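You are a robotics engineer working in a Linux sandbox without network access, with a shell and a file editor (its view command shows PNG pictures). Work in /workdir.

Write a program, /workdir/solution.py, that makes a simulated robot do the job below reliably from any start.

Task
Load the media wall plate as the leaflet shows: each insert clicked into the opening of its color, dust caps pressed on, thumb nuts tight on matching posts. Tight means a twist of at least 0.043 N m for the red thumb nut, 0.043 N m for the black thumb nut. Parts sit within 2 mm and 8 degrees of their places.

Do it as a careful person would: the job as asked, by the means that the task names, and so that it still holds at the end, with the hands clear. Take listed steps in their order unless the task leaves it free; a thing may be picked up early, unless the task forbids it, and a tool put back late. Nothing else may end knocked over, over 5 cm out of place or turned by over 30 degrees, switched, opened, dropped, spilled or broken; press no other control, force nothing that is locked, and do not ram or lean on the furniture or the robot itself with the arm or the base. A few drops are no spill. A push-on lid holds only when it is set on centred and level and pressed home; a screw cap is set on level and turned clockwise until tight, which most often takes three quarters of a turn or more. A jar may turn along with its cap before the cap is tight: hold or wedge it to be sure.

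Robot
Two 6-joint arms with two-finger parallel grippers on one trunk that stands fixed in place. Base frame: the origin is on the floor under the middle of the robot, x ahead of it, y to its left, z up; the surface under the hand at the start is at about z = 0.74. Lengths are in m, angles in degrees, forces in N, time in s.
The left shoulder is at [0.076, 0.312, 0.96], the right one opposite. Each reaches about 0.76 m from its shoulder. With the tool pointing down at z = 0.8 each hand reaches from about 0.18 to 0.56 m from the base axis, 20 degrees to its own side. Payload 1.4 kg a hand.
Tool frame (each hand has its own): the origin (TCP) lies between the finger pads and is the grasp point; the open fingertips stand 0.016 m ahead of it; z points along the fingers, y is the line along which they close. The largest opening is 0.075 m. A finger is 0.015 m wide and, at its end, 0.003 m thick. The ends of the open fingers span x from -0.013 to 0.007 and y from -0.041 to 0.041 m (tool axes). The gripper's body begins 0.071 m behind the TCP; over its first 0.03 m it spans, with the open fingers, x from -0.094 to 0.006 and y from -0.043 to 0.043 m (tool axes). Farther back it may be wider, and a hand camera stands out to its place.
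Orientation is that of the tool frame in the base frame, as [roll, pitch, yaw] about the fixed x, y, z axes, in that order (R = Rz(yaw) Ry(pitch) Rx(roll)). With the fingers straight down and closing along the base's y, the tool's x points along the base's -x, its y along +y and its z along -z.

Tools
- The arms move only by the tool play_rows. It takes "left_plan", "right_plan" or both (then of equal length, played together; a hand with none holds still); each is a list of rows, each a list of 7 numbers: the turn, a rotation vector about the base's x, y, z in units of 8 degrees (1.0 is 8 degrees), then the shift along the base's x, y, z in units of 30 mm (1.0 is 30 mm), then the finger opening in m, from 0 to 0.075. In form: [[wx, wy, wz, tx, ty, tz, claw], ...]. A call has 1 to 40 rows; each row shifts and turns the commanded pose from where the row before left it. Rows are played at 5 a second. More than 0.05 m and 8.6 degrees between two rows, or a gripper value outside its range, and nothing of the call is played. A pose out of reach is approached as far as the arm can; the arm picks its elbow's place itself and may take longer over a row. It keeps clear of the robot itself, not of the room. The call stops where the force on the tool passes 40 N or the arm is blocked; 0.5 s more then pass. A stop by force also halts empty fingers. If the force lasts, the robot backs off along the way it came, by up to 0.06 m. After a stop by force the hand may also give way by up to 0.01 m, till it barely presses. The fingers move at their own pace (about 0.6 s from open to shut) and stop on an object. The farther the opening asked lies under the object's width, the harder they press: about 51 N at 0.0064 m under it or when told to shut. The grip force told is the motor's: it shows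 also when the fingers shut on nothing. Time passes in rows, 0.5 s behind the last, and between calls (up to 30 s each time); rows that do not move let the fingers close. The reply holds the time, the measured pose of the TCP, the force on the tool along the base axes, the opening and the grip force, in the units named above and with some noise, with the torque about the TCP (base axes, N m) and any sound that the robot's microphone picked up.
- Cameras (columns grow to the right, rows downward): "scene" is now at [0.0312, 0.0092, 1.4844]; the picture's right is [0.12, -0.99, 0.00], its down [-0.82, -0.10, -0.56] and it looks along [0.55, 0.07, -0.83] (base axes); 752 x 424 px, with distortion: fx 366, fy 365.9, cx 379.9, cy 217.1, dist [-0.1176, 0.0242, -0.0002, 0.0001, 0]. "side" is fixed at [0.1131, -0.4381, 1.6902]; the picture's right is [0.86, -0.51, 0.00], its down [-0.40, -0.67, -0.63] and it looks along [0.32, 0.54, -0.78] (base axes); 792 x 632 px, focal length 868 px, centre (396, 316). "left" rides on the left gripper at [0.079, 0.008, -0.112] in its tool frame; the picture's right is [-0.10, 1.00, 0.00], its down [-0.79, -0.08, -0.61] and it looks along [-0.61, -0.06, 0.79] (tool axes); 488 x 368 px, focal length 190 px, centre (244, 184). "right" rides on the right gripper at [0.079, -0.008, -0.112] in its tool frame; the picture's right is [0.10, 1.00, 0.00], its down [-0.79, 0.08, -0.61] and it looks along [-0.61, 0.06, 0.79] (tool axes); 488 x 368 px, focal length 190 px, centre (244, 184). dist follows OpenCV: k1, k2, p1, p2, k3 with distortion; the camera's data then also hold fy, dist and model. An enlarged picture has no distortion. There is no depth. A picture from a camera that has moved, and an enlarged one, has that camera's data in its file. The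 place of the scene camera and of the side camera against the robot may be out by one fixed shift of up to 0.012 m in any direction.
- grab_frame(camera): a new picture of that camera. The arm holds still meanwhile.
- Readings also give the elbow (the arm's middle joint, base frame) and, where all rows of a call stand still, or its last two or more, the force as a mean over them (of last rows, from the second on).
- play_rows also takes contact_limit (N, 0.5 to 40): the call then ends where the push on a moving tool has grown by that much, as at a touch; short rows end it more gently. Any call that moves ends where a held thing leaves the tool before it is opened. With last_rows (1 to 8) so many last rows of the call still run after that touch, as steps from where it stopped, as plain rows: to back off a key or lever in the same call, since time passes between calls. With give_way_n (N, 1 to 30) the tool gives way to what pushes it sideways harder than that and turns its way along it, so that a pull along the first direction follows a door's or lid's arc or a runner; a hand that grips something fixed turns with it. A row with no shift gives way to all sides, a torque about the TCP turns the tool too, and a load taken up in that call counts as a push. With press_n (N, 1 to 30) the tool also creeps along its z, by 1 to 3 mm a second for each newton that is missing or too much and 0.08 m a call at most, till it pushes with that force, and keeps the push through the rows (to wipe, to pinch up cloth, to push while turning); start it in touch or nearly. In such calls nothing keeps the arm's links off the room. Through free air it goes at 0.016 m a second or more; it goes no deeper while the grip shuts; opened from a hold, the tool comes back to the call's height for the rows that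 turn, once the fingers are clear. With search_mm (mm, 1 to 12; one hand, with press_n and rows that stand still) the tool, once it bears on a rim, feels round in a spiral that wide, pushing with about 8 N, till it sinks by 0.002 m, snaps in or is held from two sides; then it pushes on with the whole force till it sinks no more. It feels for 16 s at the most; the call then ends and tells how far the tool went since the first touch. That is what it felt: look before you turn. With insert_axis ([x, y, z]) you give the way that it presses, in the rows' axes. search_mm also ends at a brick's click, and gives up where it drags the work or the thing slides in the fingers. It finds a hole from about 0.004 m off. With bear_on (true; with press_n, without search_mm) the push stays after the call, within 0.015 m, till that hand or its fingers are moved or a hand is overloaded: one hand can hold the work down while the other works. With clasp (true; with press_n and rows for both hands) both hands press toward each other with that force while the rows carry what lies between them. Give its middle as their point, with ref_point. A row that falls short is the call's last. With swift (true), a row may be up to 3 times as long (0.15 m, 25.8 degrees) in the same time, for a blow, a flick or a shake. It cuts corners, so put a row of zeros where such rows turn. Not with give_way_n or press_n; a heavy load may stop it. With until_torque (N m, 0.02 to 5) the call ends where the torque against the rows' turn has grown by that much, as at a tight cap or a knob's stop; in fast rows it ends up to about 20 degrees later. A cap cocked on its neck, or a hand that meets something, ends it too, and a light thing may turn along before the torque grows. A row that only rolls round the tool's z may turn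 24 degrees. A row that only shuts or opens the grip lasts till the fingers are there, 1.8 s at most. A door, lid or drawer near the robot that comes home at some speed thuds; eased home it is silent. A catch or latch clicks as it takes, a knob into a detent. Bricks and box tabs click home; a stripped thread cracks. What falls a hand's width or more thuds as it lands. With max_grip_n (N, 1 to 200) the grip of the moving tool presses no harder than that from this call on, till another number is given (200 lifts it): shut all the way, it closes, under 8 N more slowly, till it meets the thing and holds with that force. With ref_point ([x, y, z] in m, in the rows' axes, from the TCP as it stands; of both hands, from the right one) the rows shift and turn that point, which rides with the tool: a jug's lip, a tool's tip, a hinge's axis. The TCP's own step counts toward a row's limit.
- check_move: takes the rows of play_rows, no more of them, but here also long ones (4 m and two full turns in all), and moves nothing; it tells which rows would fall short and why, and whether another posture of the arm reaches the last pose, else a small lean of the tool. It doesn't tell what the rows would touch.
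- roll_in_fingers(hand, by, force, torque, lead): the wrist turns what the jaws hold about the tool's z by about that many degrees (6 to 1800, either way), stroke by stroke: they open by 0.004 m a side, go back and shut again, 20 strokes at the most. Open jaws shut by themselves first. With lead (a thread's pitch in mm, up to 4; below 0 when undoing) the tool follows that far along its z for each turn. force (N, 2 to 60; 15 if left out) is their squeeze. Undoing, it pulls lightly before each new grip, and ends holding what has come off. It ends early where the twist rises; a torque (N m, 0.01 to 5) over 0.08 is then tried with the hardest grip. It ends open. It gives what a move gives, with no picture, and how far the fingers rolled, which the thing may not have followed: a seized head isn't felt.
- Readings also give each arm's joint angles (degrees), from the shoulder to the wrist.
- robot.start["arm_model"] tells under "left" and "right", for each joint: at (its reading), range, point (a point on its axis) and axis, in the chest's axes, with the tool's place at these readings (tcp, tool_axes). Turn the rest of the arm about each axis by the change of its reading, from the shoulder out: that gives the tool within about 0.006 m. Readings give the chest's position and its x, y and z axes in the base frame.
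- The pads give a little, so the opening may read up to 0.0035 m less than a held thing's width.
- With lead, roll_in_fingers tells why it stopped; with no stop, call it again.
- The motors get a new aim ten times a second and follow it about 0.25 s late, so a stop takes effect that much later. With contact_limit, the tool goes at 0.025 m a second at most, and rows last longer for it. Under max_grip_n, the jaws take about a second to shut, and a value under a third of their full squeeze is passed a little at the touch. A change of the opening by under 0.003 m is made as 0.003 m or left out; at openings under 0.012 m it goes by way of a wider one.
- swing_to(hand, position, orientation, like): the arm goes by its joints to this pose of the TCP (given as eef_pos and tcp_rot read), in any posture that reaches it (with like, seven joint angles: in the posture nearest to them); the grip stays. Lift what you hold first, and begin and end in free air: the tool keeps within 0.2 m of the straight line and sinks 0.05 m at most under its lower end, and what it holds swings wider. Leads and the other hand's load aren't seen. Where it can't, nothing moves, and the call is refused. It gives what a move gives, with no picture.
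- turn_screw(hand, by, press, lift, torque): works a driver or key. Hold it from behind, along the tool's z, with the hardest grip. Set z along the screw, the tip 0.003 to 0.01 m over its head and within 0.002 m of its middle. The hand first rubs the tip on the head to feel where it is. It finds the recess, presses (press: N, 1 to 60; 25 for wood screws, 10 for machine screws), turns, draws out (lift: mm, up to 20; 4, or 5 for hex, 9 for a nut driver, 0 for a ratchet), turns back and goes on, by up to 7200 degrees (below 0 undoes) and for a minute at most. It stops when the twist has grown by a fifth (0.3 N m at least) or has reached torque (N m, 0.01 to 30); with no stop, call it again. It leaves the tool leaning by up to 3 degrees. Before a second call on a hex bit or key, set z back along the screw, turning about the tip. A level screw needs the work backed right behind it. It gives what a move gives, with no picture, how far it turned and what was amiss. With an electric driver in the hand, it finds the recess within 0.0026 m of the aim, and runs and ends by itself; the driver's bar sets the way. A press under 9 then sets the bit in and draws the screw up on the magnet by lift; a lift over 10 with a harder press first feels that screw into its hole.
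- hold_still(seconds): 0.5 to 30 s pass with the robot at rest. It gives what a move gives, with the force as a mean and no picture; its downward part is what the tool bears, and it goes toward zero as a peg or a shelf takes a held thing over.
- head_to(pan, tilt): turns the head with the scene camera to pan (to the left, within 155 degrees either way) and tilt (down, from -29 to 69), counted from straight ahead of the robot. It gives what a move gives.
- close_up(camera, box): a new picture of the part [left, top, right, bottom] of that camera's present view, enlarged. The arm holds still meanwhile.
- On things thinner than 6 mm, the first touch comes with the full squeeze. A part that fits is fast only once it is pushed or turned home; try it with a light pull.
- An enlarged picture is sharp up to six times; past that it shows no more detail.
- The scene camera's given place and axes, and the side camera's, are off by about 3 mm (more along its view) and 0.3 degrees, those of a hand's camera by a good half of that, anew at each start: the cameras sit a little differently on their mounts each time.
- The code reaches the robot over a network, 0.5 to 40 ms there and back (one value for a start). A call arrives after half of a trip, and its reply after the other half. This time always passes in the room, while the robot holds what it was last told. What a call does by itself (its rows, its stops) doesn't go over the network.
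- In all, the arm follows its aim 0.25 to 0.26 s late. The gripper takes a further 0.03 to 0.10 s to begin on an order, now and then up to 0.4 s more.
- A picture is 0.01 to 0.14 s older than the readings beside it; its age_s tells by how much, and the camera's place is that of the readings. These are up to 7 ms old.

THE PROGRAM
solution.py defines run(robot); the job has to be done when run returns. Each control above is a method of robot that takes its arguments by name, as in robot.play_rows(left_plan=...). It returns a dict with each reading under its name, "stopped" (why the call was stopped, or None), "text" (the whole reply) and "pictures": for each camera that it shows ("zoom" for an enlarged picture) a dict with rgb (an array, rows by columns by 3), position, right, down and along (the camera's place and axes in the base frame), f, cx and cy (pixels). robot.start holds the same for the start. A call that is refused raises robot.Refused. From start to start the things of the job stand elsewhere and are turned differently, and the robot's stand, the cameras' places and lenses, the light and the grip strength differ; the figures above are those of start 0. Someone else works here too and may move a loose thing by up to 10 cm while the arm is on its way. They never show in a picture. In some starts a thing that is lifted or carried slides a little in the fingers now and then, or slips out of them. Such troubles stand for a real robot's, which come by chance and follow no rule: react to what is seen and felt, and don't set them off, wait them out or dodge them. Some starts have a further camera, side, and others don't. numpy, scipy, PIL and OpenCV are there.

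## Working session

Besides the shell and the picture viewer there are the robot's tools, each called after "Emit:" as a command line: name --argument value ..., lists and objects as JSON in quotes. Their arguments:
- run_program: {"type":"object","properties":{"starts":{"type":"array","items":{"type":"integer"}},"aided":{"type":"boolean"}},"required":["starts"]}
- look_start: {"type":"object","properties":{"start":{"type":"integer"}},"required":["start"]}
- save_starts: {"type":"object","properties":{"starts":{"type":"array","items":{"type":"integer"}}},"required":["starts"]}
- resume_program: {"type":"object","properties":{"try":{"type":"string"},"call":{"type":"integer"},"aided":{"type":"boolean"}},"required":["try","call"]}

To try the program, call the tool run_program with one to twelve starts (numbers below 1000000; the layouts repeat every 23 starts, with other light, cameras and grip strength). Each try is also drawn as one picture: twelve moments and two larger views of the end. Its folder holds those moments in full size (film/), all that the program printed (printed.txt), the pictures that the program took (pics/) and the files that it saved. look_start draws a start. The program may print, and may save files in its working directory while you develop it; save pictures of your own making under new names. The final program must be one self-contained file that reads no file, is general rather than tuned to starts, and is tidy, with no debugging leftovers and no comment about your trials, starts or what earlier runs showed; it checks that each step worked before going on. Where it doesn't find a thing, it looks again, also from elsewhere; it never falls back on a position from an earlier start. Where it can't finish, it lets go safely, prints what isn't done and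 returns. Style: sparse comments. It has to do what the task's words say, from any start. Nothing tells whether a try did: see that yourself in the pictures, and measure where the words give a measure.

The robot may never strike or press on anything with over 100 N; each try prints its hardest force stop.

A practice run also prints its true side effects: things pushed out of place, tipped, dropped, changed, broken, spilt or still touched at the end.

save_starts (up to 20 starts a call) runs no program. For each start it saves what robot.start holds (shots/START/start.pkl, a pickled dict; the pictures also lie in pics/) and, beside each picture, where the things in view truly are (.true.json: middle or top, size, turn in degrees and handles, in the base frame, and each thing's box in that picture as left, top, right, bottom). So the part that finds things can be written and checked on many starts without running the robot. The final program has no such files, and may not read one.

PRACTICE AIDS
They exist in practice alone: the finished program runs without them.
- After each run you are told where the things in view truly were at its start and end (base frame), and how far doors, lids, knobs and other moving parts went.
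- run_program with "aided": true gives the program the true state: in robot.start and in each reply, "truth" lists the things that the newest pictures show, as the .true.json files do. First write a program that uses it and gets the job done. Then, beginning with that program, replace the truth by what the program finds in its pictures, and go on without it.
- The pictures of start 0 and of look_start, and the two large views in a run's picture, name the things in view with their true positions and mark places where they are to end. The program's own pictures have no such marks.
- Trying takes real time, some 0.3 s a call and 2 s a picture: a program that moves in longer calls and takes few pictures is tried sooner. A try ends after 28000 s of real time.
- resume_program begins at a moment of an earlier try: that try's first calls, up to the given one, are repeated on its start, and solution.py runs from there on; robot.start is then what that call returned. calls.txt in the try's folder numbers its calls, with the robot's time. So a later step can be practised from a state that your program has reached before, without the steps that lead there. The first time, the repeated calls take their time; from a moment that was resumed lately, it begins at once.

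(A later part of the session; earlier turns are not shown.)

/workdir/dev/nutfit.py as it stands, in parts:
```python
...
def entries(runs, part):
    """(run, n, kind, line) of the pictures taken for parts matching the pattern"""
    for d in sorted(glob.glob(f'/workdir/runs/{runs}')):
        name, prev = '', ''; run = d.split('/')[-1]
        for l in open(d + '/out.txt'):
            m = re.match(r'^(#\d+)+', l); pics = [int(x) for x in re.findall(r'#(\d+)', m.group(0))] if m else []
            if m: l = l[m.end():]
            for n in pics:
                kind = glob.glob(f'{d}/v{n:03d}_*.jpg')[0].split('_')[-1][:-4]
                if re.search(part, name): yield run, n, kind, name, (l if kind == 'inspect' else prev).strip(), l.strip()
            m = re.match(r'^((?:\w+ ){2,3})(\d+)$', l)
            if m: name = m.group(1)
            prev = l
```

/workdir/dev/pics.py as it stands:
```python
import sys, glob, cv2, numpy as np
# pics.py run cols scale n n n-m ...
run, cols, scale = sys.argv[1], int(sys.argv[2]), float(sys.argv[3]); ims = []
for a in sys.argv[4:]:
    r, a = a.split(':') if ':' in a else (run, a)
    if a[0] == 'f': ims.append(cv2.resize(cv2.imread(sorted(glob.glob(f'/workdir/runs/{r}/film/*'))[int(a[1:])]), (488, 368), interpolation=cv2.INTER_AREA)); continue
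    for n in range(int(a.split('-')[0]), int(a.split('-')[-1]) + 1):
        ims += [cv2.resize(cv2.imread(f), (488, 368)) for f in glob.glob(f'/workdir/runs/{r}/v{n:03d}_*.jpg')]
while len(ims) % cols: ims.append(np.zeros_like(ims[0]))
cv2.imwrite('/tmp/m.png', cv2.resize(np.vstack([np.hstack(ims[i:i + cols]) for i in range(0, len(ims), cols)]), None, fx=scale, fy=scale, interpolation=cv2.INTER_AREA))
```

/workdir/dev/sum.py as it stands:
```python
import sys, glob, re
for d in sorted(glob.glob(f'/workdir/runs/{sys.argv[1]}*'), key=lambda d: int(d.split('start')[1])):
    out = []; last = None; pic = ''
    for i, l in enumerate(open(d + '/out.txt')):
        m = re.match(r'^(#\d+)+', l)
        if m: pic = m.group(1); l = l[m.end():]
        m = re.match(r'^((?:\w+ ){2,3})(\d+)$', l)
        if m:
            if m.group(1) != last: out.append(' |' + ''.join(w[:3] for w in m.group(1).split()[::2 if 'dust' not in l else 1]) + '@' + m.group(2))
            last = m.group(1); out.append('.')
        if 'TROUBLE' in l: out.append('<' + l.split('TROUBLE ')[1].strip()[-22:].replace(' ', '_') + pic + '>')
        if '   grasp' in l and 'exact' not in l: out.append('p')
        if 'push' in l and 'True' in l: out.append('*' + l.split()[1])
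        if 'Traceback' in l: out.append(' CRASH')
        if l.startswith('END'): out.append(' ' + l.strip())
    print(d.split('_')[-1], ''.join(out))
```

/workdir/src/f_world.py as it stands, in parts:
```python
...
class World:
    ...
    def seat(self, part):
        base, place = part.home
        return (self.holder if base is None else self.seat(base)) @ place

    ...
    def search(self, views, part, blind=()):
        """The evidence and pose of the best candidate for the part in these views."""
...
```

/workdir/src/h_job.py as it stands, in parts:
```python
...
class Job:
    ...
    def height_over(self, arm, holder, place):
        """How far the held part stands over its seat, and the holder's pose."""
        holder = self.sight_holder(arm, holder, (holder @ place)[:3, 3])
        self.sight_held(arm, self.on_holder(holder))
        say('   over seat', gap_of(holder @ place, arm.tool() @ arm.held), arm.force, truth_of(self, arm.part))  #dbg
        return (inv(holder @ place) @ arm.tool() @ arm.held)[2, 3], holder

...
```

Emit:
run_program --starts '[0,1,2,3,4,5,6,7,8,9,10,11]' --aided true

```text
start 0: the program ran to its end; ended at 1124 s after 746 calls; force stops 0; side effects: none; picture: runs/022_start0/film.png
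truly, at the start (base frame, m): wall plate holder middle [0.55, 0.063, 0.76], turned -81.0 degrees; grey video coupler middle [0.564, 0.361, 0.783], turned -88.0 degrees; orange data jack middle [0.566, 0.311, 0.782], turned -88.0 degrees; blue data jack middle [0.568, 0.261, 0.782], turned -88.0 degrees; black speaker post middle [0.642, -0.134, 0.748], turned -106.0 degrees; white coax coupler middle [0.532, -0.164, 0.76], turned 93.0 degrees; red speaker post middle [0.644, -0.179, 0.748], turned 82.0 degrees; dust cap middle [0.567, 0.219, 0.752], turned -10.0 degrees; dust cap middle [0.534, 0.362, 0.758], turned 4.0 degrees; red thumb nut middle [0.438, -0.155, 0.748], turned 10.0 degrees; black thumb nut middle [0.485, -0.091, 0.76], turned 163.0 degrees; jack parts board middle [0.534, 0.31, 0.758], turned -88.0 degrees
truly, at the end (base frame, m): wall plate holder middle [0.533, 0.068, 0.76], turned -89.0 degrees; grey video coupler middle [0.564, 0.361, 0.783], turned -88.0 degrees; orange data jack middle [0.566, 0.311, 0.782], turned -88.0 degrees; blue data jack middle [0.553, 0.114, 0.787], turned -89.0 degrees; black speaker post middle [0.512, 0.022, 0.783], turned -90.0 degrees; white coax coupler middle [0.554, 0.068, 0.783], turned 90.0 degrees; red speaker post middle [0.643, -0.182, 0.748], turned 81.0 degrees; dust cap middle [0.553, 0.114, 0.8], turned 90.0 degrees; dust cap middle [0.534, 0.362, 0.758], turned 4.0 degrees; red thumb nut middle [0.438, -0.155, 0.748], turned 10.0 degrees; black thumb nut middle [0.512, 0.022, 0.802], turned 159.0 degrees; jack parts board middle [0.534, 0.31, 0.758], turned -88.0 degrees
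not done: ['orange data jack', 'grey video coupler', 'red speaker post', 'dust cap', 'red thumb nut']

start 1: the program ran to its end; ended at 1401 s after 860 calls; force stops 0; side effects: none; picture: runs/022_start1/film.png
truly, at the start (base frame, m): wall plate holder middle [0.551, 0.005, 0.76], turned -94.0 degrees; grey video coupler middle [0.572, 0.3, 0.783], turned -90.0 degrees; orange data jack middle [0.572, 0.25, 0.782], turned -90.0 degrees; blue data jack middle [0.572, 0.2, 0.782], turned -90.0 degrees; black speaker post middle [0.572, -0.16, 0.778], turned -90.0 degrees; white coax coupler middle [0.469, -0.2, 0.748], turned 82.0 degrees; red speaker post middle [0.439, -0.173, 0.748], turned -95.0 degrees; dust cap middle [0.604, 0.165, 0.752], turned -148.0 degrees; dust cap middle [0.49, 0.215, 0.758], turned 37.0 degrees; red thumb nut middle [0.526, -0.2, 0.76], turned -124.0 degrees; black thumb nut middle [0.51, -0.24, 0.76], turned -90.0 degrees; jack parts board middle [0.54, 0.25, 0.758], turned -90.0 degrees
truly, at the end (base frame, m): wall plate holder middle [0.55, 0.005, 0.76], turned -94.0 degrees; grey video coupler middle [0.571, 0.301, 0.783], turned -91.0 degrees; orange data jack middle [0.571, 0.251, 0.782], turned -91.0 degrees; blue data jack middle [0.575, 0.05, 0.787], turned -94.0 degrees; black speaker post middle [0.526, -0.039, 0.783], turned -95.0 degrees; white coax coupler middle [0.233, -0.057, 0.75], turned 114.0 degrees; red speaker post middle [0.439, -0.173, 0.748], turned -95.0 degrees; dust cap middle [0.575, 0.05, 0.8], turned -94.0 degrees; dust cap middle [0.488, 0.217, 0.758], turned 37.0 degrees; red thumb nut middle [0.528, -0.199, 0.76], turned -124.0 degrees; black thumb nut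 middle [0.526, -0.039, 0.802], turned 80.0 degrees; post parts board middle [0.542, -0.21, 0.758], turned -91.0 degrees; wall plate leaflet middle [0.79, 0.039, 0.873], turned -94.0 degrees; jack parts board middle [0.539, 0.251, 0.758], turned -91.0 degrees
^^^^^^^^^^^^^^^^^^^^^^^^^^^^^^^^^^^
  File "solution.py", line 725, in read
    check_time(reply)  #dbg
    ~~~~~~~~~~^^^^^^^
  File "solution.py", line 1853, in check_time
    if r['t'] > CAP: raise RuntimeError('time cap')
                     ^^^^^^^^^^^^^^^^^^^^^^^^^^^^^^
RuntimeError: time cap

start 2: the program ran to its end; ended at 1402 s after 962 calls; force stops 0; side effects: none; picture: runs/022_start2/film.png
truly, at the start (base frame, m): wall plate holder middle [0.549, 0.037, 0.76], turned -96.0 degrees; grey video coupler middle [0.572, 0.3, 0.783], turned -90.0 degrees; orange data jack middle [0.572, 0.25, 0.782], turned -90.0 degrees; blue data jack middle [0.572, 0.2, 0.782], turned -90.0 degrees; black speaker post middle [0.481, -0.182, 0.76], turned 177.0 degrees; white coax coupler middle [0.617, -0.237, 0.75], turned 4.0 degrees; red speaker post middle [0.491, -0.116, 0.748], turned -155.0 degrees; dust cap middle [0.581, 0.345, 0.749], turned 176.0 degrees; dust cap middle [0.487, 0.275, 0.758], turned -32.0 degrees; red thumb nut middle [0.567, -0.341, 0.747], turned 159.0 degrees; black thumb nut middle [0.519, -0.198, 0.76], turned -110.0 degrees; jack parts board middle [0.54, 0.25, 0.758], turned -90.0 degrees; post parts board middle [0.54, -0.21, 0.758], turned -90.0 degrees
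truly, at the end (base frame, m): wall plate holder middle [0.539, 0.027, 0.76], turned -99.0 degrees; grey video coupler middle [0.572, 0.3, 0.783], turned -90.0 degrees; orange data jack middle [0.572, 0.25, 0.782], turned -90.0 degrees; blue data jack middle [0.567, 0.07, 0.786], turned -99.0 degrees; black speaker post middle [0.511, -0.015, 0.783], turned 82.0 degrees; white coax coupler middle [0.56, 0.024, 0.783], turned 81.0 degrees; red speaker post middle [0.491, -0.116, 0.748], turned -155.0 degrees; dust cap middle [0.581, 0.345, 0.749], turned 176.0 degrees; dust cap middle [0.567, 0.07, 0.8], turned -99.0 degrees; red thumb nut middle [0.567, -0.341, 0.747], turned 159.0 degrees; black thumb nut middle [0.511, -0.015, 0.802], turned -76.0 degrees; post parts board middle [0.54, -0.21, 0.758], turned -90.0 degrees; wall plate leaflet middle [0.789, 0.014, 0.873], turned -96.0 degrees; jack parts board middle [0.54, 0.25, 0.758], turned -90.0 degrees
^^^^^^^^^^^^^^^^^^^^^^^^^^^^^^^^^^^
  File "solution.py", line 725, in read
    check_time(reply)  #dbg
    ~~~~~~~~~~^^^^^^^
  File "solution.py", line 1853, in check_time
    if r['t'] > CAP: raise RuntimeError('time cap')
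                     ^^^^^^^^^^^^^^^^^^^^^^^^^^^^^^
RuntimeError: time cap

start 3: the program ran to its end; ended at 1200 s after 816 calls; force stops 0; side effects: none; picture: runs/022_start3/film.png
truly, at the start (base frame, m): wall plate holder middle [0.552, 0.008, 0.76], turned -90.0 degrees; grey video coupler middle [0.572, 0.324, 0.783], turned -83.0 degrees; orange data jack middle [0.578, 0.274, 0.782], turned -83.0 degrees; blue data jack middle [0.585, 0.224, 0.782], turned -83.0 degrees; black speaker post middle [0.541, -0.171, 0.76], turned -73.0 degrees; white coax coupler middle [0.499, -0.111, 0.75], turned 90.0 degrees; red speaker post middle [0.636, -0.143, 0.75], turned 10.0 degrees; dust cap middle [0.469, 0.349, 0.749], turned 75.0 degrees; dust cap middle [0.509, 0.166, 0.749], turned 6.0 degrees; red thumb nut middle [0.523, -0.217, 0.76], turned -134.0 degrees; black thumb nut middle [0.442, -0.214, 0.748], turned 95.0 degrees; jack parts board middle [0.546, 0.27, 0.758], turned -83.0 degrees; post parts board middle [0.54, -0.21, 0.758], turned -90.0 degrees
truly, at the end (base frame, m): wall plate holder middle [0.551, 0.008, 0.76], turned -90.0 degrees; grey video coupler middle [0.572, 0.324, 0.783], turned -83.0 degrees; orange data jack middle [0.578, 0.274, 0.782], turned -83.0 degrees; blue data jack middle [0.572, 0.054, 0.787], turned -89.0 degrees; black speaker post middle [0.53, -0.038, 0.783], turned -90.0 degrees; white coax coupler middle [0.572, 0.008, 0.783], turned 91.0 degrees; red speaker post middle [0.636, -0.143, 0.75], turned 10.0 degrees; dust cap middle [0.469, 0.349, 0.749], turned 75.0 degrees; dust cap middle [0.572, 0.054, 0.8], turned 90.0 degrees; red thumb nut middle [0.537, -0.212,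 0.76], turned -139.0 degrees; black thumb nut middle [0.53, -0.038, 0.802], turned -64.0 degrees
not done: ['orange data jack', 'grey video coupler', 'red speaker post', 'dust cap', 'red thumb nut']

start 4: the program ran to its end; ended at 1400 s after 923 calls; force stops 1, the hardest at 40 N; side effects: none; picture: runs/022_start4/film.png
truly, at the start (base frame, m): wall plate holder middle [0.564, -0.073, 0.76], turned -93.0 degrees; grey video coupler middle [0.578, 0.195, 0.783], turned -88.0 degrees; orange data jack middle [0.58, 0.145, 0.782], turned -88.0 degrees; blue data jack middle [0.582, 0.095, 0.782], turned -88.0 degrees; black speaker post middle [0.531, -0.269, 0.76], turned 40.0 degrees; white coax coupler middle [0.631, -0.234, 0.75], turned 30.0 degrees; red speaker post middle [0.453, -0.26, 0.748], turned -77.0 degrees; dust cap middle [0.499, 0.075, 0.758], turned -154.0 degrees; dust cap middle [0.517, 0.208, 0.758], turned -139.0 degrees; red thumb nut middle [0.554, -0.222, 0.748], turned -99.0 degrees; black thumb nut middle [0.51, -0.34, 0.76], turned -90.0 degrees; post parts board middle [0.54, -0.31, 0.758], turned -90.0 degrees; jack parts board middle [0.548, 0.143, 0.758], turned -88.0 degrees
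truly, at the end (base frame, m): wall plate holder middle [0.564, -0.073, 0.76], turned -93.0 degrees; grey video coupler middle [0.578, 0.194, 0.783], turned -88.0 degrees; orange data jack middle [0.58, 0.144, 0.782], turned -88.0 degrees; blue data jack middle [0.587, -0.028, 0.787], turned -93.0 degrees; black speaker post middle [0.54, -0.118, 0.783], turned 86.0 degrees; white coax coupler middle [0.585, -0.074, 0.783], turned -94.0 degrees; red speaker post middle [0.453, -0.26, 0.748], turned -77.0 degrees; dust cap middle [0.587, -0.028, 0.8], turned -92.0 degrees; dust cap middle [0.517, 0.208, 0.758], turned -139.0 degrees; red thumb nut middle [0.554, -0.222, 0.748], turned -99.0 degrees; black thumb nut middle [0.54, -0.118, 0.802], turned 110.0 degrees; post parts board middle [0.541, -0.31, 0.758], turned -91.0 degrees; wall plate leaflet middle [0.796, -0.076, 0.873], turned -84.0 degrees; jack parts board middle [0.548, 0.143, 0.758], turned -88.0 degrees
^^^^^^^^^^^^^^^^^^^^^^^^^^^^^^^^^^^
  File "solution.py", line 725, in read
    check_time(reply)  #dbg
    ~~~~~~~~~~^^^^^^^
  File "solution.py", line 1853, in check_time
    if r['t'] > CAP: raise RuntimeError('time cap')
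                     ^^^^^^^^^^^^^^^^^^^^^^^^^^^^^^
RuntimeError: time cap

start 5: the program ran to its end; ended at 1178 s after 832 calls; force stops 0; side effects: none; picture: runs/022_start5/film.png
truly, at the start (base frame, m): wall plate holder middle [0.544, -0.019, 0.76], turned -85.0 degrees; grey video coupler middle [0.58, 0.247, 0.783], turned -102.0 degrees; orange data jack middle [0.569, 0.198, 0.782], turned -102.0 degrees; blue data jack middle [0.559, 0.149, 0.782], turned -102.0 degrees; black speaker post middle [0.526, -0.222, 0.76], turned -75.0 degrees; white coax coupler middle [0.505, -0.164, 0.751], turned 85.0 degrees; red speaker post middle [0.615, -0.275, 0.748], turned 92.0 degrees; dust cap middle [0.604, 0.141, 0.746], turned -144.0 degrees; dust cap middle [0.502, 0.182, 0.758], turned -102.0 degrees; red thumb nut middle [0.482, -0.214, 0.76], turned 8.0 degrees; black thumb nut middle [0.51, -0.29, 0.76], turned -90.0 degrees; jack parts board middle [0.538, 0.205, 0.758], turned -102.0 degrees; post parts board middle [0.54, -0.26, 0.758], turned -90.0 degrees
truly, at the end (base frame, m): wall plate holder middle [0.544, -0.019, 0.76], turned -85.0 degrees; grey video coupler middle [0.58, 0.247, 0.783], turned -102.0 degrees; orange data jack middle [0.569, 0.198, 0.782], turned -102.0 degrees; blue data jack middle [0.561, 0.028, 0.786], turned -85.0 degrees; black speaker post middle [0.527, -0.067, 0.783], turned -83.0 degrees; white coax coupler middle [0.565, -0.017, 0.783], turned -86.0 degrees; red speaker post middle [0.615, -0.275, 0.748], turned 92.0 degrees; dust cap middle [0.604, 0.141, 0.746], turned -144.0 degrees; dust cap middle [0.561, 0.028, 0.8], turned -85.0 degrees; red thumb nut middle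 [0.482, -0.214, 0.76], turned 8.0 degrees; black thumb nut middle [0.527, -0.067, 0.802], turned -158.0 degrees
not done: ['orange data jack', 'grey video coupler', 'red speaker post', 'dust cap', 'red thumb nut']

start 6: the program ran to its end; ended at 1234 s after 821 calls; force stops 0; side effects: none; picture: runs/022_start6/film.png
truly, at the start (base frame, m): wall plate holder middle [0.545, 0.041, 0.76], turned -90.0 degrees; grey video coupler middle [0.574, 0.317, 0.783], turned -92.0 degrees; orange data jack middle [0.572, 0.267, 0.782], turned -92.0 degrees; blue data jack middle [0.57, 0.217, 0.782], turned -92.0 degrees; black speaker post middle [0.508, -0.214, 0.76], turned 52.0 degrees; white coax coupler middle [0.488, -0.146, 0.76], turned 154.0 degrees; red speaker post middle [0.619, -0.085, 0.748], turned 123.0 degrees; dust cap middle [0.51, 0.328, 0.758], turned -6.0 degrees; dust cap middle [0.531, 0.2, 0.758], turned 66.0 degrees; red thumb nut middle [0.549, -0.122, 0.748], turned 124.0 degrees; black thumb nut middle [0.472, -0.192, 0.748], turned 77.0 degrees; jack parts board middle [0.54, 0.268, 0.758], turned -92.0 degrees
truly, at the end (base frame, m): wall plate holder middle [0.509, 0.069, 0.76], turned -114.0 degrees; grey video coupler middle [0.576, 0.32, 0.783], turned -94.0 degrees; orange data jack middle [0.573, 0.27, 0.782], turned -94.0 degrees; blue data jack middle [0.547, 0.103, 0.786], turned -113.0 degrees; black speaker post middle [0.471, 0.036, 0.783], turned -113.0 degrees; white coax coupler middle [0.528, 0.061, 0.783], turned 67.0 degrees; red speaker post middle [0.618, -0.086, 0.748], turned 131.0 degrees; dust cap middle [0.547, 0.103, 0.8], turned -114.0 degrees; dust cap middle [0.53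, 0.205, 0.758], turned 64.0 degrees; red thumb nut middle [0.549, -0.122, 0.748], turned 124.0 degrees; black thumb nut middle [0.471, 0.036, 0.802], turned 150.0 degrees
not done: ['orange data jack', 'grey video coupler', 'red speaker post', 'dust cap', 'red thumb nut']

start 7: the program ran to its end; ended at 1403 s after 1310 calls; force stops 0; side effects: none; picture: runs/022_start7/film.png
truly, at the start (base frame, m): wall plate holder middle [0.549, 0.126, 0.76], turned -98.0 degrees; grey video coupler middle [0.572, 0.4, 0.783], turned -90.0 degrees; orange data jack middle [0.572, 0.35, 0.782], turned -90.0 degrees; blue data jack middle [0.572, 0.3, 0.782], turned -90.0 degrees; black speaker post middle [0.612, -0.103, 0.748], turned -114.0 degrees; white coax coupler middle [0.476, -0.001, 0.75], turned 115.0 degrees; red speaker post middle [0.572, -0.16, 0.778], turned -90.0 degrees; dust cap middle [0.459, 0.283, 0.749], turned -32.0 degrees; dust cap middle [0.498, 0.421, 0.758], turned 168.0 degrees; red thumb nut middle [0.51, -0.08, 0.76], turned -90.0 degrees; black thumb nut middle [0.51, -0.14, 0.76], turned -90.0 degrees; jack parts board middle [0.54, 0.35, 0.758], turned -90.0 degrees
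truly, at the end (base frame, m): wall plate holder middle [0.55, 0.126, 0.76], turned -98.0 degrees; grey video coupler middle [0.572, 0.4, 0.783], turned -90.0 degrees; orange data jack middle [0.572, 0.35, 0.782], turned -90.0 degrees; blue data jack middle [0.578, 0.168, 0.787], turned -100.0 degrees; black speaker post middle [0.397, -0.201, 0.75], turned -178.0 degrees; white coax coupler middle [0.571, 0.123, 0.783], turned -98.0 degrees; red speaker post middle [0.571, -0.16, 0.778], turned -90.0 degrees; dust cap middle [0.459, 0.283, 0.749], turned -32.0 degrees; dust cap middle [0.498, 0.421, 0.758], turned 168.0 degrees; red thumb nut middle [0.509, -0.08, 0.76], turned -90.0 degrees; black thumb nut middle [0.509, -0.14, 0.76], turned -90.0 degrees; post parts board middle [0.539, -0.11, 0.758], turned -90.0 degrees; jack parts board middle [0.54, 0.35, 0.758], turned -90.0 degrees
^^^^^^^^^^^^^^^^^^^^^^^^^^^^^^^^^^^
  File "solution.py", line 725, in read
    check_time(reply)  #dbg
    ~~~~~~~~~~^^^^^^^
  File "solution.py", line 1853, in check_time
    if r['t'] > CAP: raise RuntimeError('time cap')
                     ^^^^^^^^^^^^^^^^^^^^^^^^^^^^^^
RuntimeError: time cap

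start 8: the program ran to its end; ended at 1249 s after 868 calls; force stops 0; side effects: none; picture: runs/022_start8/film.png
truly, at the start (base frame, m): wall plate holder middle [0.561, 0.074, 0.76], turned -78.0 degrees; grey video coupler middle [0.572, 0.354, 0.783], turned -100.0 degrees; orange data jack middle [0.563, 0.304, 0.782], turned -100.0 degrees; blue data jack middle [0.555, 0.255, 0.782], turned -100.0 degrees; black speaker post middle [0.572, -0.11, 0.778], turned -90.0 degrees; white coax coupler middle [0.534, -0.163, 0.76], turned 61.0 degrees; red speaker post middle [0.524, -0.118, 0.76], turned -58.0 degrees; dust cap middle [0.488, 0.364, 0.758], turned -13.0 degrees; dust cap middle [0.499, 0.241, 0.758], turned 3.0 degrees; red thumb nut middle [0.446, -0.122, 0.748], turned 29.0 degrees; black thumb nut middle [0.51, -0.19, 0.76], turned -90.0 degrees; jack parts board middle [0.532, 0.31, 0.758], turned -100.0 degrees; post parts board middle [0.54, -0.16, 0.758], turned -90.0 degrees
truly, at the end (base frame, m): wall plate holder middle [0.561, 0.074, 0.76], turned -78.0 degrees; grey video coupler middle [0.572, 0.354, 0.783], turned -100.0 degrees; orange data jack middle [0.563, 0.304, 0.782], turned -100.0 degrees; blue data jack middle [0.572, 0.124, 0.786], turned -79.0 degrees; black speaker post middle [0.55, 0.025, 0.783], turned -78.0 degrees; white coax coupler middle [0.582, 0.079, 0.783], turned 103.0 degrees; red speaker post middle [0.524, -0.117, 0.76], turned -62.0 degrees; dust cap middle [0.488, 0.364, 0.758], turned -13.0 degrees; dust cap middle [0.572, 0.124, 0.8], turned 102.0 degrees; red thumb nut middle [0.446, -0.122, 0.748], turned 29.0 degrees; black thumb nut middle [0.55, 0.025, 0.802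], turned 156.0 degrees; jack parts board middle [0.532, 0.31, 0.758], turned -100.0 degrees
not done: ['orange data jack', 'grey video coupler', 'red speaker post', 'dust cap', 'red thumb nut', 'black thumb nut']

start 9: the program ran to its end; ended at 1388 s after 1027 calls; force stops 0; side effects: none; picture: runs/022_start9/film.png
truly, at the start (base frame, m): wall plate holder middle [0.548, 0.135, 0.76], turned -82.0 degrees; grey video coupler middle [0.572, 0.4, 0.783], turned -90.0 degrees; orange data jack middle [0.572, 0.35, 0.782], turned -90.0 degrees; blue data jack middle [0.572, 0.3, 0.782], turned -90.0 degrees; black speaker post middle [0.489, -0.091, 0.76], turned 148.0 degrees; white coax coupler middle [0.625, -0.117, 0.75], turned -17.0 degrees; red speaker post middle [0.621, -0.218, 0.75], turned -49.0 degrees; dust cap middle [0.484, 0.408, 0.758], turned -144.0 degrees; dust cap middle [0.461, 0.297, 0.749], turned -107.0 degrees; red thumb nut middle [0.503, -0.041, 0.76], turned 80.0 degrees; black thumb nut middle [0.51, -0.14, 0.76], turned -90.0 degrees; jack parts board middle [0.54, 0.35, 0.758], turned -90.0 degrees
truly, at the end (base frame, m): wall plate holder middle [0.548, 0.135, 0.76], turned -82.0 degrees; grey video coupler middle [0.572, 0.4, 0.783], turned -90.0 degrees; orange data jack middle [0.572, 0.35, 0.782], turned -90.0 degrees; blue data jack middle [0.562, 0.183, 0.786], turned -81.0 degrees; black speaker post middle [0.533, 0.086, 0.783], turned -82.0 degrees; white coax coupler middle [0.568, 0.138, 0.783], turned -83.0 degrees; red speaker post middle [0.621, -0.218, 0.75], turned -49.0 degrees; dust cap middle [0.484, 0.408, 0.758], turned -144.0 degrees; dust cap middle [0.562, 0.183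, 0.8], turned 98.0 degrees; red thumb nut middle [0.503, -0.041, 0.76], turned 80.0 degrees; black thumb nut middle [0.533, 0.086, 0.802], turned -162.0 degrees; jack parts board middle [0.54, 0.35, 0.758], turned -90.0 degrees
not done: ['orange data jack', 'grey video coupler', 'red speaker post', 'dust cap', 'red thumb nut']

start 10: the program ran to its end; ended at 1404 s after 948 calls; force stops 0; side effects: black insert is still touched; picture: runs/022_start10/film.png
truly, at the start (base frame, m): wall plate holder middle [0.552, 0.028, 0.76], turned -94.0 degrees; grey video coupler middle [0.548, 0.302, 0.783], turned -84.0 degrees; orange data jack middle [0.554, 0.253, 0.782], turned -84.0 degrees; blue data jack middle [0.56, 0.203, 0.782], turned -84.0 degrees; black speaker post middle [0.592, -0.107, 0.75], turned 72.0 degrees; white coax coupler middle [0.505, -0.189, 0.76], turned -171.0 degrees; red speaker post middle [0.504, -0.135, 0.76], turned 118.0 degrees; dust cap middle [0.475, 0.148, 0.749], turned -64.0 degrees; dust cap middle [0.496, 0.299, 0.758], turned 111.0 degrees; red thumb nut middle [0.471, -0.193, 0.748], turned -99.0 degrees; black thumb nut middle [0.51, -0.24, 0.76], turned -90.0 degrees; jack parts board middle [0.522, 0.249, 0.758], turned -84.0 degrees; post parts board middle [0.54, -0.21, 0.758], turned -90.0 degrees
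truly, at the end (base frame, m): wall plate holder middle [0.552, 0.028, 0.76], turned -94.0 degrees; grey video coupler middle [0.548, 0.302, 0.783], turned -84.0 degrees; orange data jack middle [0.554, 0.253, 0.782], turned -84.0 degrees; blue data jack middle [0.576, 0.073, 0.786], turned -94.0 degrees; black speaker post middle [0.527, -0.016, 0.783], turned -95.0 degrees; white coax coupler middle [0.572, 0.027, 0.783], turned 87.0 degrees; red speaker post middle [0.504, -0.135, 0.76], turned 121.0 degrees; dust cap middle [0.475, 0.148, 0.749], turned -64.0 degrees; dust cap middle [0.576, 0.073, 0.8], turned 86.0 degrees; red thumb nut middle [0.471, -0.193, 0.748], turned -99.0 degrees; black thumb nut middle [0.527, -0.016, 0.805], turned 71.0 degrees; post parts board middle [0.54, -0.21, 0.758], turned -90.0 degrees; jack parts board middle [0.522, 0.249, 0.758], turned -84.0 degrees; wall plate leaflet middle [0.787, 0.076, 0.873], turned -98.0 degrees
^^^^^^^^^^^^^^^^^^^^^^^^^^^^^^^^^^^
  File "solution.py", line 725, in read
    check_time(reply)  #dbg
    ~~~~~~~~~~^^^^^^^
  File "solution.py", line 1853, in check_time
    if r['t'] > CAP: raise RuntimeError('time cap')
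                     ^^^^^^^^^^^^^^^^^^^^^^^^^^^^^^
RuntimeError: time cap

start 11: the program ran to its end; ended at 1346 s after 946 calls; force stops 0; side effects: none; picture: runs/022_start11/film.png
truly, at the start (base frame, m): wall plate holder middle [0.563, -0.065, 0.76], turned -93.0 degrees; grey video coupler middle [0.567, 0.195, 0.783], turned -92.0 degrees; orange data jack middle [0.565, 0.145, 0.782], turned -92.0 degrees; blue data jack middle [0.563, 0.095, 0.782], turned -92.0 degrees; black speaker post middle [0.503, -0.31, 0.76], turned 145.0 degrees; white coax coupler middle [0.526, -0.233, 0.76], turned 83.0 degrees; red speaker post middle [0.539, -0.311, 0.76], turned 75.0 degrees; dust cap middle [0.501, 0.125, 0.758], turned 157.0 degrees; dust cap middle [0.485, 0.221, 0.758], turned -83.0 degrees; red thumb nut middle [0.588, -0.222, 0.748], turned -119.0 degrees; black thumb nut middle [0.452, -0.275, 0.747], turned 32.0 degrees; post parts board middle [0.54, -0.31, 0.758], turned -90.0 degrees; jack parts board middle [0.533, 0.146, 0.758], turned -92.0 degrees
truly, at the end (base frame, m): wall plate holder middle [0.563, -0.065, 0.76], turned -94.0 degrees; grey video coupler middle [0.566, 0.195, 0.783], turned -93.0 degrees; orange data jack middle [0.564, 0.145, 0.782], turned -93.0 degrees; blue data jack middle [0.587, -0.021, 0.786], turned -93.0 degrees; black speaker post middle [0.539, -0.11, 0.783], turned -92.0 degrees; white coax coupler middle [0.584, -0.067, 0.783], turned -94.0 degrees; red speaker post middle [0.537, -0.316, 0.76], turned 3.0 degrees; dust cap middle [0.587, -0.021, 0.8], turned 87.0 degrees; dust cap middle [0.485, 0.222, 0.758], turned -84.0 degrees; red thumb nut middle [0.588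, -0.222, 0.748], turned -119.0 degrees; black thumb nut middle [0.539, -0.11, 0.802], turned -102.0 degrees; post parts board middle [0.54, -0.31, 0.758], turned -90.0 degrees
not done: ['orange data jack', 'grey video coupler', 'red speaker post', 'dust cap', 'red thumb nut']
```

```bash
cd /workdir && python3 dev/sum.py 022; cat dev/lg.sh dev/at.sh
```

```text
start0  |blujac@70.*28 |whicou@151...*24 |blapos@301...*28 |duscap@474.*24 |blanut@543..<it_is_not_on_its_post#122>.<the_fingers_missed_it#132>.<the_arm_fell_short#132>.<it_is_not_on_its_post#140>.<s_now_the_measured_one#147>. END real 1237 cpu 106
start1  |blujac@69.*24 |whicou@146..<not_where_it_should_be#25>.<not_where_it_should_be#28>.<not_where_it_should_be#32>.p<not_where_it_should_be#36>.p<not_where_it_should_be#40>.<_not_where_it_was_seen#42>.p<not_where_it_should_be#46> |blapos@494.*28 |duscap@579.p.*18 |blanut@674...<_not_where_it_was_seen#133>... CRASH END real 1642 cpu 247
start2  |blujac@74.*24 |whicou@147...*28 |blapos@379...*21 |duscap@519.*21 |blanut@577.....<it_is_not_on_its_post#182>.<_is_not_where_it_stood#190>.<it_is_not_on_its_post#200>.<_not_where_it_was_seen#203>.<the_fingers_missed_it#209>. CRASH END real 1573 cpu 158
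start3  |blujac@71.*18 |whicou@135...*24 |blapos@338...*18 |duscap@496..*28 |blanut@587...<it_is_not_on_its_post#154>.<it_is_not_on_its_post#162>.<the_fingers_missed_it#168>.<it_is_not_on_its_post#176>. END real 1308 cpu 118
start4  |blujac@72.*24 |whicou@151...*18 |blapos@303....*24 |duscap@472.*15 |blanut@591..... CRASH END real 1559 cpu 101
start5  |blujac@74..*21 |whicou@177...*32 |blapos@336...*21 |duscap@627.*24 |blanut@699..<it_is_not_on_its_post#170>. END real 1358 cpu 95
start6  |blujac@74.*18 |whicou@135...*24 |blapos@275..*21 |duscap@407.*24 |blanut@478.....<_not_run_on_its_thread#160>.<it_is_not_on_its_post#168>.<s_now_the_measured_one#175>. END real 1409 cpu 116
start7  |blujac@72.*18 |whicou@141.<it_did_not_go_in#96>.<it_did_not_go_in#165>.<it_did_not_go_in#233>..*28 |blapos@1282.<_not_where_it_was_seen#281>.p.. CRASH END real 1789 cpu 156
start8  |blujac@68.*18 |whicou@174....*15 |blapos@425.*24 |duscap@504.*28 |blanut@577...<it_is_not_on_its_post#151>.<it_is_not_on_its_post#159>.<it_is_not_on_its_post#167>.<it_is_not_on_its_post#175>.<it_is_not_on_its_post#183>.<_not_where_it_was_seen#186>.<it_is_not_on_its_post#194> END real 1408 cpu 121
start9  |blujac@71.*21 |whicou@144..<it_did_not_go_in#84>..*24 |blapos@638..*18 |duscap@752..*24 |blanut@853...<it_is_not_on_its_post#217>.<it_is_not_on_its_post#225>. END real 1590 cpu 125
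start10  |blujac@69.*24 |whicou@142.<not_where_it_should_be#21>...*15 |blapos@346...*21 |duscap@497.*21 |blanut@554......<_not_where_it_was_seen#179>.<_not_run_on_its_thread#193>. CRASH END real 1601 cpu 128
start11  |blujac@71.*24 |whicou@146..*18 |blapos@262...*24 |duscap@381.*21 |blanut@446..<it_did_not_go_in#172>...<it_is_not_on_its_post#201>. END real 1601 cpu 122
#!/bin/bash
# lg.sh run_dir [from] [to] : log without the routine lines
sed 's/^\(#[0-9]*\)*\(#[0-9]*\)/\2/' /workdir/runs/$1/out.txt | grep -v "> stops so far" | grep -v "^cal \|^fingers\|   holder 0\|   sight 0\|   register\|   align" | sed -n "${2:-1},${3:-999}p" | sed 's/  */ /g; s/\[ /[/g; s/\. /.0 /g' | cut -c1-150
#!/bin/bash
# at.sh run_dir picA picB : log between two pictures (all lines but holder fits)
awk -v a="#$2" -v b="#$3" '{ if (!on && match($0, a "([^0-9]|$)")) on=1; if (on) print; if (on && match($0, b "([^0-9]|$)")) { n++ } if (n) { n++; if (n > 3) exit } }' /workdir/runs/$1/out.txt | sed 's/^\(#[0-9]*\)*\(#[0-9]*\)/\2/' | grep -v "> stops so far\|   holder 0\|   register\|^survey" | grep -v "${4:-zzzz}" | sed 's/  */ /g; s/\[ /[/g; s/\. /.0 /g; s/ \]/]/g' | cut -c1-140
```

```bash
cd /workdir && cat > dev/seat.py <<'EOF'
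import sys, glob, re
# seat.py run regex : one line per set-in attempt: aligns, height after sink (seen/true), stirs, height after
for d in sorted(glob.glob(f'/workdir/runs/{sys.argv[1]}*'), key=lambda d: int(d.split('start')[1].split('_')[0])):
    name = ''; out = ''; n = 0; st = 0
    for l in open(d + '/out.txt'):
        m = re.match(r'^(#\d+)+', l); pic = m.group(1) if m else ''
        if m: l = l[m.end():]
        l = re.sub(r' +', ' ', l).replace('[ ', '[').replace(' ]', ']')
        m = re.match(r'^((?:\w+ ){2,3})(\d+)$', l)
        if m: name = m.group(1)
        if not re.search(sys.argv[2], name): continue
        if l.startswith(' to') and 'True' in l: out += '\n' + d.split('start')[1] + ' ' + name[:9] + ' ' + l.split()[1]
        if l.startswith(' attempt') and not l.startswith(' attempt 0.6') : out += '\n      '
        if l.startswith(' align'): n += 1
        if l.startswith(' stir'): st += 1
        if l.startswith(' push'): out += ' p' + l.split()[1] * ('True' in l); n = st = 0
        if l.startswith(' over seat'):
            seen = l.split('[')[1].split(']')[0].split()
            true = l.split('true ')[1].split(']')[0][1:] if 'true' in l else '?'
            if n or st: out += ' %s%s%s %s(%s)' % (pic * bool(n), ' a%d' % n * bool(n), 's%d' % st * bool(st), seen[5], true)
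            n = st = 0
    print(out.replace(' p p', ' p').replace(' p p', ' p').replace(' p p', ' p'), end='')
EOF
python3 dev/seat.py 022 'jack'; python3 dev/seat.py 022 'coax|post'
```

```text
0 blue data 9/30/0 #14 a3 8.5(-0.3 -0.4 8.5) s6 7.(-0.3 -0.4 7.5) p28
1 blue data -4/41/0 #13 a2 7.6(-0.5 -1.2 7.5) s6 6.6(-0.6 -0.2 6.5) p24
2 blue data -6/33/-1 #14 a2 7.7(0.4 0.1 7.5) s6 6.1(0.4 0.1 6.5) p24
3 blue data 0/30/0 #13 a2 7.5(0.1 -0.9 7.5) s4 6.(0.1 -0.9 6.5) p18
4 blue data -3/40/0 #14 a2 8.4(-0.1 -0.3 8.5) s6 5.8(-0.1 -0.3 5.5) p24
5 blue data 5/29/0 #15 a3 7.4(0.8 0.3 7.5) s6 5.2(0.8 0.3 5.5) p21
6 blue data 0/30/-1 #12 a1 6.5(0.1 0.2 6.5) s5 5.(0.1 0.2 5.5) p18
7 blue data -8/19/0 #14 a2 6.4(-0.6 0.5 6.5) s6 5.7(-0.6 0.5 5.5) p18
8 blue data 12/30/0 #16 a4 8.9(-1. -1.7 9.5) s3 8.9(-0.7 4.4 8.5)
       #24 a2 8.1(-0.6 0.3 8.5) s6 6.4(-0.6 0.3 6.5) p18
9 blue data 9/23/0 #14 a2 7.6(0.5 -0.2 7.5) s6 6.3(0.5 -0.2 6.5) p21
10 blue data -4/29/0 #12 a1 8.2(-0.5 -0. 8.5) s6 6.3(-0.5 -0. 6.5) p24
11 blue data -3/41/0 #14 a2 7.1(0.7 0.4 7.5) s6 6.1(0.7 0.4 6.5) p24
0 white coa 9/61/1 #34 a1 12.2(-1. -1.6 12.1) #40 a2 4.5(-0.8 -0.6 5.1) p24
0 black spe 9/60/-1 #66 a2 13.5(-0.8 -0.4 13.6) #72 a2 7.6(-0.8 -0.4 7.6) s3 0.5(-0.8 -0.4 1.6) p28
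1 black spe -5/30/-1 #60 a2 13.2(1.9 -3.7 12.6) #66 a2 8.3(-0.3 -1.8 8.6) s2 1.1(-0.3 -0.8 1.6) p28
2 white coa -6/59/0 #34 a1 8.9(1.8 -0.7 9.1) #41 a3 8.7(-0.6 2.1 9.1) s3 8.1(-0.4 1.1 8.1)
       #49 a2 8.9(0.3 3.2 9.1) s6 9.(2.2 4.4 9.1)
       #60 a5 7.9(0.6 1.2 8.1) s3 1.2(0.7 0.2 1.1) p28
2 black spe -6/61/1 #88 a2 14.1(-0.3 -1.1 13.6) #94 a2 5.4(-0.4 -0.1 5.6) s1 0.7(-0.4 -0.1 1.6) p21
3 white coa 1/61/0 #36 a2 13.5(1.1 -1. 14.1) #45 a5 7.8(1.1 -2. 9.1) s6 7.(0.1 -1. 8.1)
       #54 a3 7.7(1.1 -0. 8.1) s4 0.9(0.1 -0. 1.1) p24
3 black spe 0/61/0 #83 a3 13.3(-1.1 -1.1 13.6) #91 a4 6.9(-0.1 -0.1 6.6) s1 1.5(-0.1 -0.1 1.6) p18
4 white coa -3/59/-1 #36 a2 12.7(0.9 0.1 13.1) #44 a4 8.1(-0.1 1. 8.1) s5 1.(-0.1 0. 1.1) p18
4 black spe -3/61/0 #76 a1 11.8(1.1 0.4 11.6) #84 a4 6.2(0.1 0.3 6.6) s1 1.7(0.1 0.3 1.6) p24
5 white coa -85/-42/0 #43 a1 11.9(0.8 -1. 11.1) #50 a3 8.7(1. 1. 8.1) s2 1.4(-0.1 0.1 1.1) p32
5 black spe 5/61/0 #76 a1 14.6(-0.8 -0.3 14.6) #86 a6 8.9(0. -2.3 9.6) s6 7.6(1.2 -0.4 7.6)
       #96 a4 8.9(-1.9 -2.2 9.6) s5 7.5(0.2 -0.3 7.6)
       #104 a2 8.9(0. -2.3 9.6) s6 8.2(1.1 -1.4 8.6)
       #115 a5 7.6(0.2 -0.3 8.6) s3 0.5(0.2 -0.3 1.6) p21
6 white coa 0/60/-1 #35 a2 13.2(0.1 -2. 13.1) #41 a2 4.6(0.1 -0. 5.1) p24
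6 black spe -90/-41/0 #60 a1 14.3(-1.1 -0.2 13.6) #66 a2 8.8(-0.1 -0.2 5.6) s2 2.3(-0.1 0.8 1.6) p21
7 white coa -9/61/0 #29 a1 13.8(0.1 -0.8 14.1) #39 a6 8.4(-1.6 4. 9.1) s6 8.4(-0.6 4.2 9.1)
       #52 a7 8.6(-1.3 2. 9.1) s6 8.6(-1.3 2. 9.1)
       #65 a7 7.9(-1.2 1.1 8.1) s6 7.8(-1.2 1.1 8.1)
       #78 a7 8.6(-0.6 4.2 9.1) s6 8.5(-0.6 4.2 9.1) #84 a1 8.7(-0.6 4.2 9.1) s6 8.7(-0.6 4.2 9.1)
       #94 a4 9.9(-0.6 4.2 9.1) s6 9.9(-0.6 4.2 9.1)
7 white coa -8/61/0 #106 a1 12.6(-0.9 -0.9 13.1) #114 a4 8.7(-1.5 3. 9.1) s6 8.9(1.5 3.5 9.1)
       #123 a3 8.8(-1.3 2. 9.1) s5 8.8(0.6 2.3 9.1)
       #131 a2 8.8(-1.2 1.1 9.1) s5 8.8(0.6 2.3 9.1)
       #144 a7 8.8(-0.5 3.2 9.1) s6 8.8(-0.5 3.2 9.1) #154 a4 10.(-0.5 3.2 9.1) s6 9.7(0.5 3.3 9.1)
       #163 a3 8.9(-1.5 3. 9.1) s6 9.(-0.5 3.2 9.1)
7 white coa -9/61/0 #175 a1 12.3(-0.1 0.2 12.1) #183 a4 8.5(-0.5 3.2 9.1) s6 8.4(1.5 3.5 9.1)
       #189 a1 8.8(-0.6 4.2 9.1) s6 8.7(-0.6 4.2 9.1)
       #197 a2 8.4(-1.5 3. 9.1) s5 8.5(1.5 3.5 9.1)
       #210 a7 8.8(-0.6 4.2 9.1) s6 8.8(0.3 4.3 9.1) #218 a2 8.4(-0.5 3.2 9.1) s6 8.4(0.5 3.3 9.1)
       #231 a7 8.5(-0.5 3.2 9.1) s6 8.5(1.5 3.5 9.1)
7 white coa -9/61/1 #243 a1 10.5(0.1 -0.8 11.1) #252 a5 8.8(-0.5 3.2 9.1) s6 8.6(-0.5 3.2 9.1)
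       #261 a3 8.2(-0.2 1.2 9.1) s6 7.3(0.8 1.3 8.1)
       #269 a2 7.5(-0.2 1.2 8.1) s5 1.2(-0.1 0.2 1.1) p28
8 white coa 13/61/0 #49 a1 12.(-0.7 -0.4 12.1) #55 a2 8.8(-1. 2.7 9.1) s6 8.8(2.3 4.1 9.1)
       #64 a3 8.7(-0.8 3.7 9.1) s6 8.6(2.3 4.1 9.1)
       #73 a3 8.5(-1.2 1.8 9.1) s6 0.9(-0.5 0.6 1.1) p15
8 black spe 12/40/-1 #95 a1 14.4(-0.8 -2. 14.6) #101 a2 8.1(-0.4 -0. 7.6) s1 1.7(-0.4 -0. 1.6) p24
9 white coa 8/60/0 #36 a2 11.9(-1.1 -0.6 12.1) #42 a2 8.6(0.2 1.2 9.1) s6 8.2(1.2 1.1 8.1)
       #50 a2 9.(1.5 3. 9.1) s6 9.(3.6 3.7 9.1)
       #58 a2 7.9(0.1 0.2 8.1) s6 7.8(0.1 0.2 8.1)
       #64 a1 9.(1.5 3. 9.1) s5 9.(2.6 3.9 9.1) #74 a4 8.6(0.2 1.2 9.1) s6 8.5(0.2 1.2 9.1)
       #82 a2 8.9(0.5 3.2 9.1) s5 9.(0.5 3.2 9.1)
9 white coa 8/60/0 #96 a2 12.6(-2.1 -0.5 12.1) #103 a3 7.8(0.1 0.2 8.1) s6 7.4(0.1 0.2 8.1)
       #109 a1 8.8(0.5 3.2 9.1) s6 8.7(1.5 3. 9.1)
       #118 a3 7.1(0.1 0.2 5.1) s1 1.(0.1 0.2 2.1) p24
9 black spe -82/-42/1 #142 a3 13.9(1.2 -2.1 12.6) #148 a2 5.4(0.3 -0.9 3.6) s1 3.1(0.3 -0.9 1.6) p18
10 white coa -3/60/0 #39 a2 11.2(-2.3 -1.1 11.1) #48 a5 7.8(-0.5 1. 8.1) s5 1.1(-0.4 0. 1.1) p15
10 black spe -5/61/0 #75 a1 13.7(1.5 0.1 13.6) #82 a3 7.6(0.6 -1. 7.6) s2 1.4(-0.5 -0. 1.6) p21
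11 white coa -92/-41/-1 #32 a2 10.3(-0.1 -2. 9.1) #39 a3 6.2(0.8 0.1 6.1) s1 1.2(-0.2 0. 1.1) p18
11 black spe -93/-41/0 #66 a1 15.8(0.3 -0.3 14.6) #70 a1 4.3(0.3 0.7 3.6) p24
```

```bash
cd /workdir && dev/at.sh 022_start0 104 150 'align\|  sight' | cut -c1-150
```

```text
#104 to 9/51/0 [540.0 25.0 801.9] True
#105 attempt 0.6 564
#112 over seat [-0.5 -0.4 -0.2 0.2 0.3 11.2] [0.4 1.1 2.6] true [0.0 -1.5 11.1] tilt 0
 stir 1.5 [0.6 1.2 -0.1]
 stir 2.1 [1.1 2.1 -4.8]
#114 over seat [-0.4 0.0 -0.1 0.5 -0.1 6.5] [-2.0 0.6 1.2] true [0.2 -0.5 6.1] tilt 0
black thumb nut 596
#117 inspect [77, 21, 19, 10, 2] 77 [0.2 -0.4 -90.2 -1.5 -3.8 -4.7] err [1.4 -0.9 -0.6] tilt 1/0
 odds 42
 strokes left 25/30/0 -85/30/0
#119 nut 78 [-0.0 -0.3 0.2 -0.1 0.3 6.4] true [0.2 -0.5 6.1] tilt 0
#120 stroke 10 0.04 lever 0.01 gap 14.9 [-5.1 1.8 1.4] [-0.3 0.2 -0.5 -1.5 0.5 -4.1] 618
 stroke 10 0.03 lever 0.02 gap 14.5 [-3.7 0.9 -0.9] [-0.4 1.1 -0.6 4.7 0.5 1.4] 633
 stroke 18 0.08 lever 0.01 gap 14.7 [-4.4 1.5 1.7] [-0.5 -0.0 -0.4 -1.2 0.4 -3.7] 648
 stroke 18 0.03 lever 0.02 gap 14.9 [-3.9 1.7 -0.2] [-0.7 0.6 -0.4 2.7 0.4 -0.1] 663
#121 nut -2 [0.1 -0.2 0.0 -0.2 -0.1 5.2] true [0.2 -0.5 5.1] tilt 0
#122 TROUBLE it is not on its post
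black thumb nut 674
#125 inspect [62, 62, 31, 26, 3] 62 [0.4 0.4 0.2 -1.4 -0.3 2.4] err [2.1 1.4 -1.3] tilt 0/0
 odds 23
 strokes left 25/30/0 -85/30/0
#127 nut 82 [0.1 -0.3 0.2 -0.4 0.1 5.0] true [0.2 -0.5 5.1] tilt 0
#128 stroke 10 0.02 lever -0.01 gap 14.3 [-3.2 0.5 0.6] [0.3 -0.8 -0.3 -2.8 -1.0 1.8] 722
 stroke 10 0.05 lever -0.00 gap 15.1 [-3.8 1.2 0.3] [-0.0 -0.4 -0.3 -0.9 -1.1 2.5] 737
 stroke 18 0.04 lever 0.00 gap 14.1 [-4.6 0.5 -0.4] [-0.0 0.2 -0.6 1.0 -1.0 4.7] 753
 stroke 18 -0.02 lever -0.01 gap 15.0 [-5.0 1.9 0.0] [0.4 -0.1 -0.5 -1.5 -1.1 3.1] 767
#129 nut 18 [-0.1 0.2 0.1 0.8 0.2 5.0] true [0.2 -0.5 4.1] tilt 0
#130 stroke 18 0.01 lever 0.01 gap 14.1 [-3.3 1.1 0.9] [-0.4 0.6 -0.7 3.6 0.6 1.3] 784
 stroke 18 0.05 lever 0.01 gap 14.9 [-3.2 2.7 1.2] [-0.3 0.4 -0.7 0.6 0.8 -1.8] 798
 stroke 18 0.0 lever 0.02 gap 14.3 [-4.5 2.2 0.1] [0.1 1.2 -1.0 4.6 0.7 0.8] 813
 stroke 18 0.04 lever 0.00 gap 13.9 [-2.4 1.3 1.8] [-0.0 0.1 -0.5 -2.4 0.7 -3.1] 828
#131 nut 92 [-0.1 -0.0 0.1 0.6 0.4 2.7] true [0.2 -0.5 3.1] tilt 0
#132 stroke 18 0.0 lever -0.00 gap 13.7 [-4.3 1.3 1.4] [0.1 -0.3 -0.0 -4.8 0.2 -3.6] 845
 TROUBLE the fingers missed it
black thumb nut 860
short [-49.3 -6.3 106.2 76.0 82.7 0.4] [-50.5 -3.4 110.2 73.3 86.9 -3.2]
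 TROUBLE the arm fell short
black thumb nut 870
#135 inspect [27, 27, 8, 0, 0] 27 [0.5 -0.3 0.0 -0.3 -0.5 1.6] err [0.8 0.4 0.1] tilt 1/0
 odds 8
 strokes left 25/30/0 -85/30/0
#137 nut 84 [-0.1 -0.1 0.2 -0.2 0.2 2.4] true [0.2 -0.5 2.1] tilt 0
#138 stroke 10 0.0 lever 0.00 gap 14.7 [-4.3 1.6 0.3] [-0.2 -0.0 -0.0 0.2 -0.4 1.1] 901
 stroke 10 0.0 lever -0.00 gap 14.3 [-3.3 0.4 0.7] [-0.0 -0.3 -0.1 -1.5 -0.5 2.2] 916
 stroke 18 0.01 lever 0.00 gap 15.0 [-3.1 1.3 0.6] [-0.2 -0.0 -0.4 0.1 -0.3 1.7] 931
 stroke 18 0.02 lever 0.00 gap 13.9 [-4.0 1.0 1.3] [-0.3 -0.0 -0.1 -1.4 -0.4 0.6] 946
#139 nut 1 [0.1 -0.1 -0.0 0.3 0.0 -0.4] true [0.2 -0.5 1.1] tilt 0
#140 TROUBLE it is not on its post
black thumb nut 957
#143 inspect [26, 26, 2, 0, -1] 26 [-0.1 0.0 -0.6 0.1 0.0 0.6] err [0.9 0.0 -0.3] tilt 0/0
 odds -2
 grasp left 24/60/0 w 16.1 spare 5 cost 1.84 exact 
#146 gripped [1.3 1.2 -1.3 -0.0 -0.4 0.2] gap 14.9 of 16.1 [-0.6 0.3 1.4]
#147 to 61/-26/0 [390.0 100.0 749.] False
 > stopped in row 8 (left hand): the held thing left the tool; the commanded pose is now the measured one
 TROUBLE stopped in row 8 (left hand): the held thing left the tool; the commanded pose is now the measured one
black thumb nut 1002
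#150 inspect [42, 42, 41, 17, 7] 42 [-0.6 0.7 -0.2 0.0 -0.5 1.1] err [0.4 -0.6 0.3] tilt 1/0
 odds 7
 strokes left 25/25/0 -90/25/0
```

```bash
cd /workdir && python3 dev/pics.py 022_start0 4 0.75 119 120 121 122 130 131 132 140
```

```text
(no output)
```

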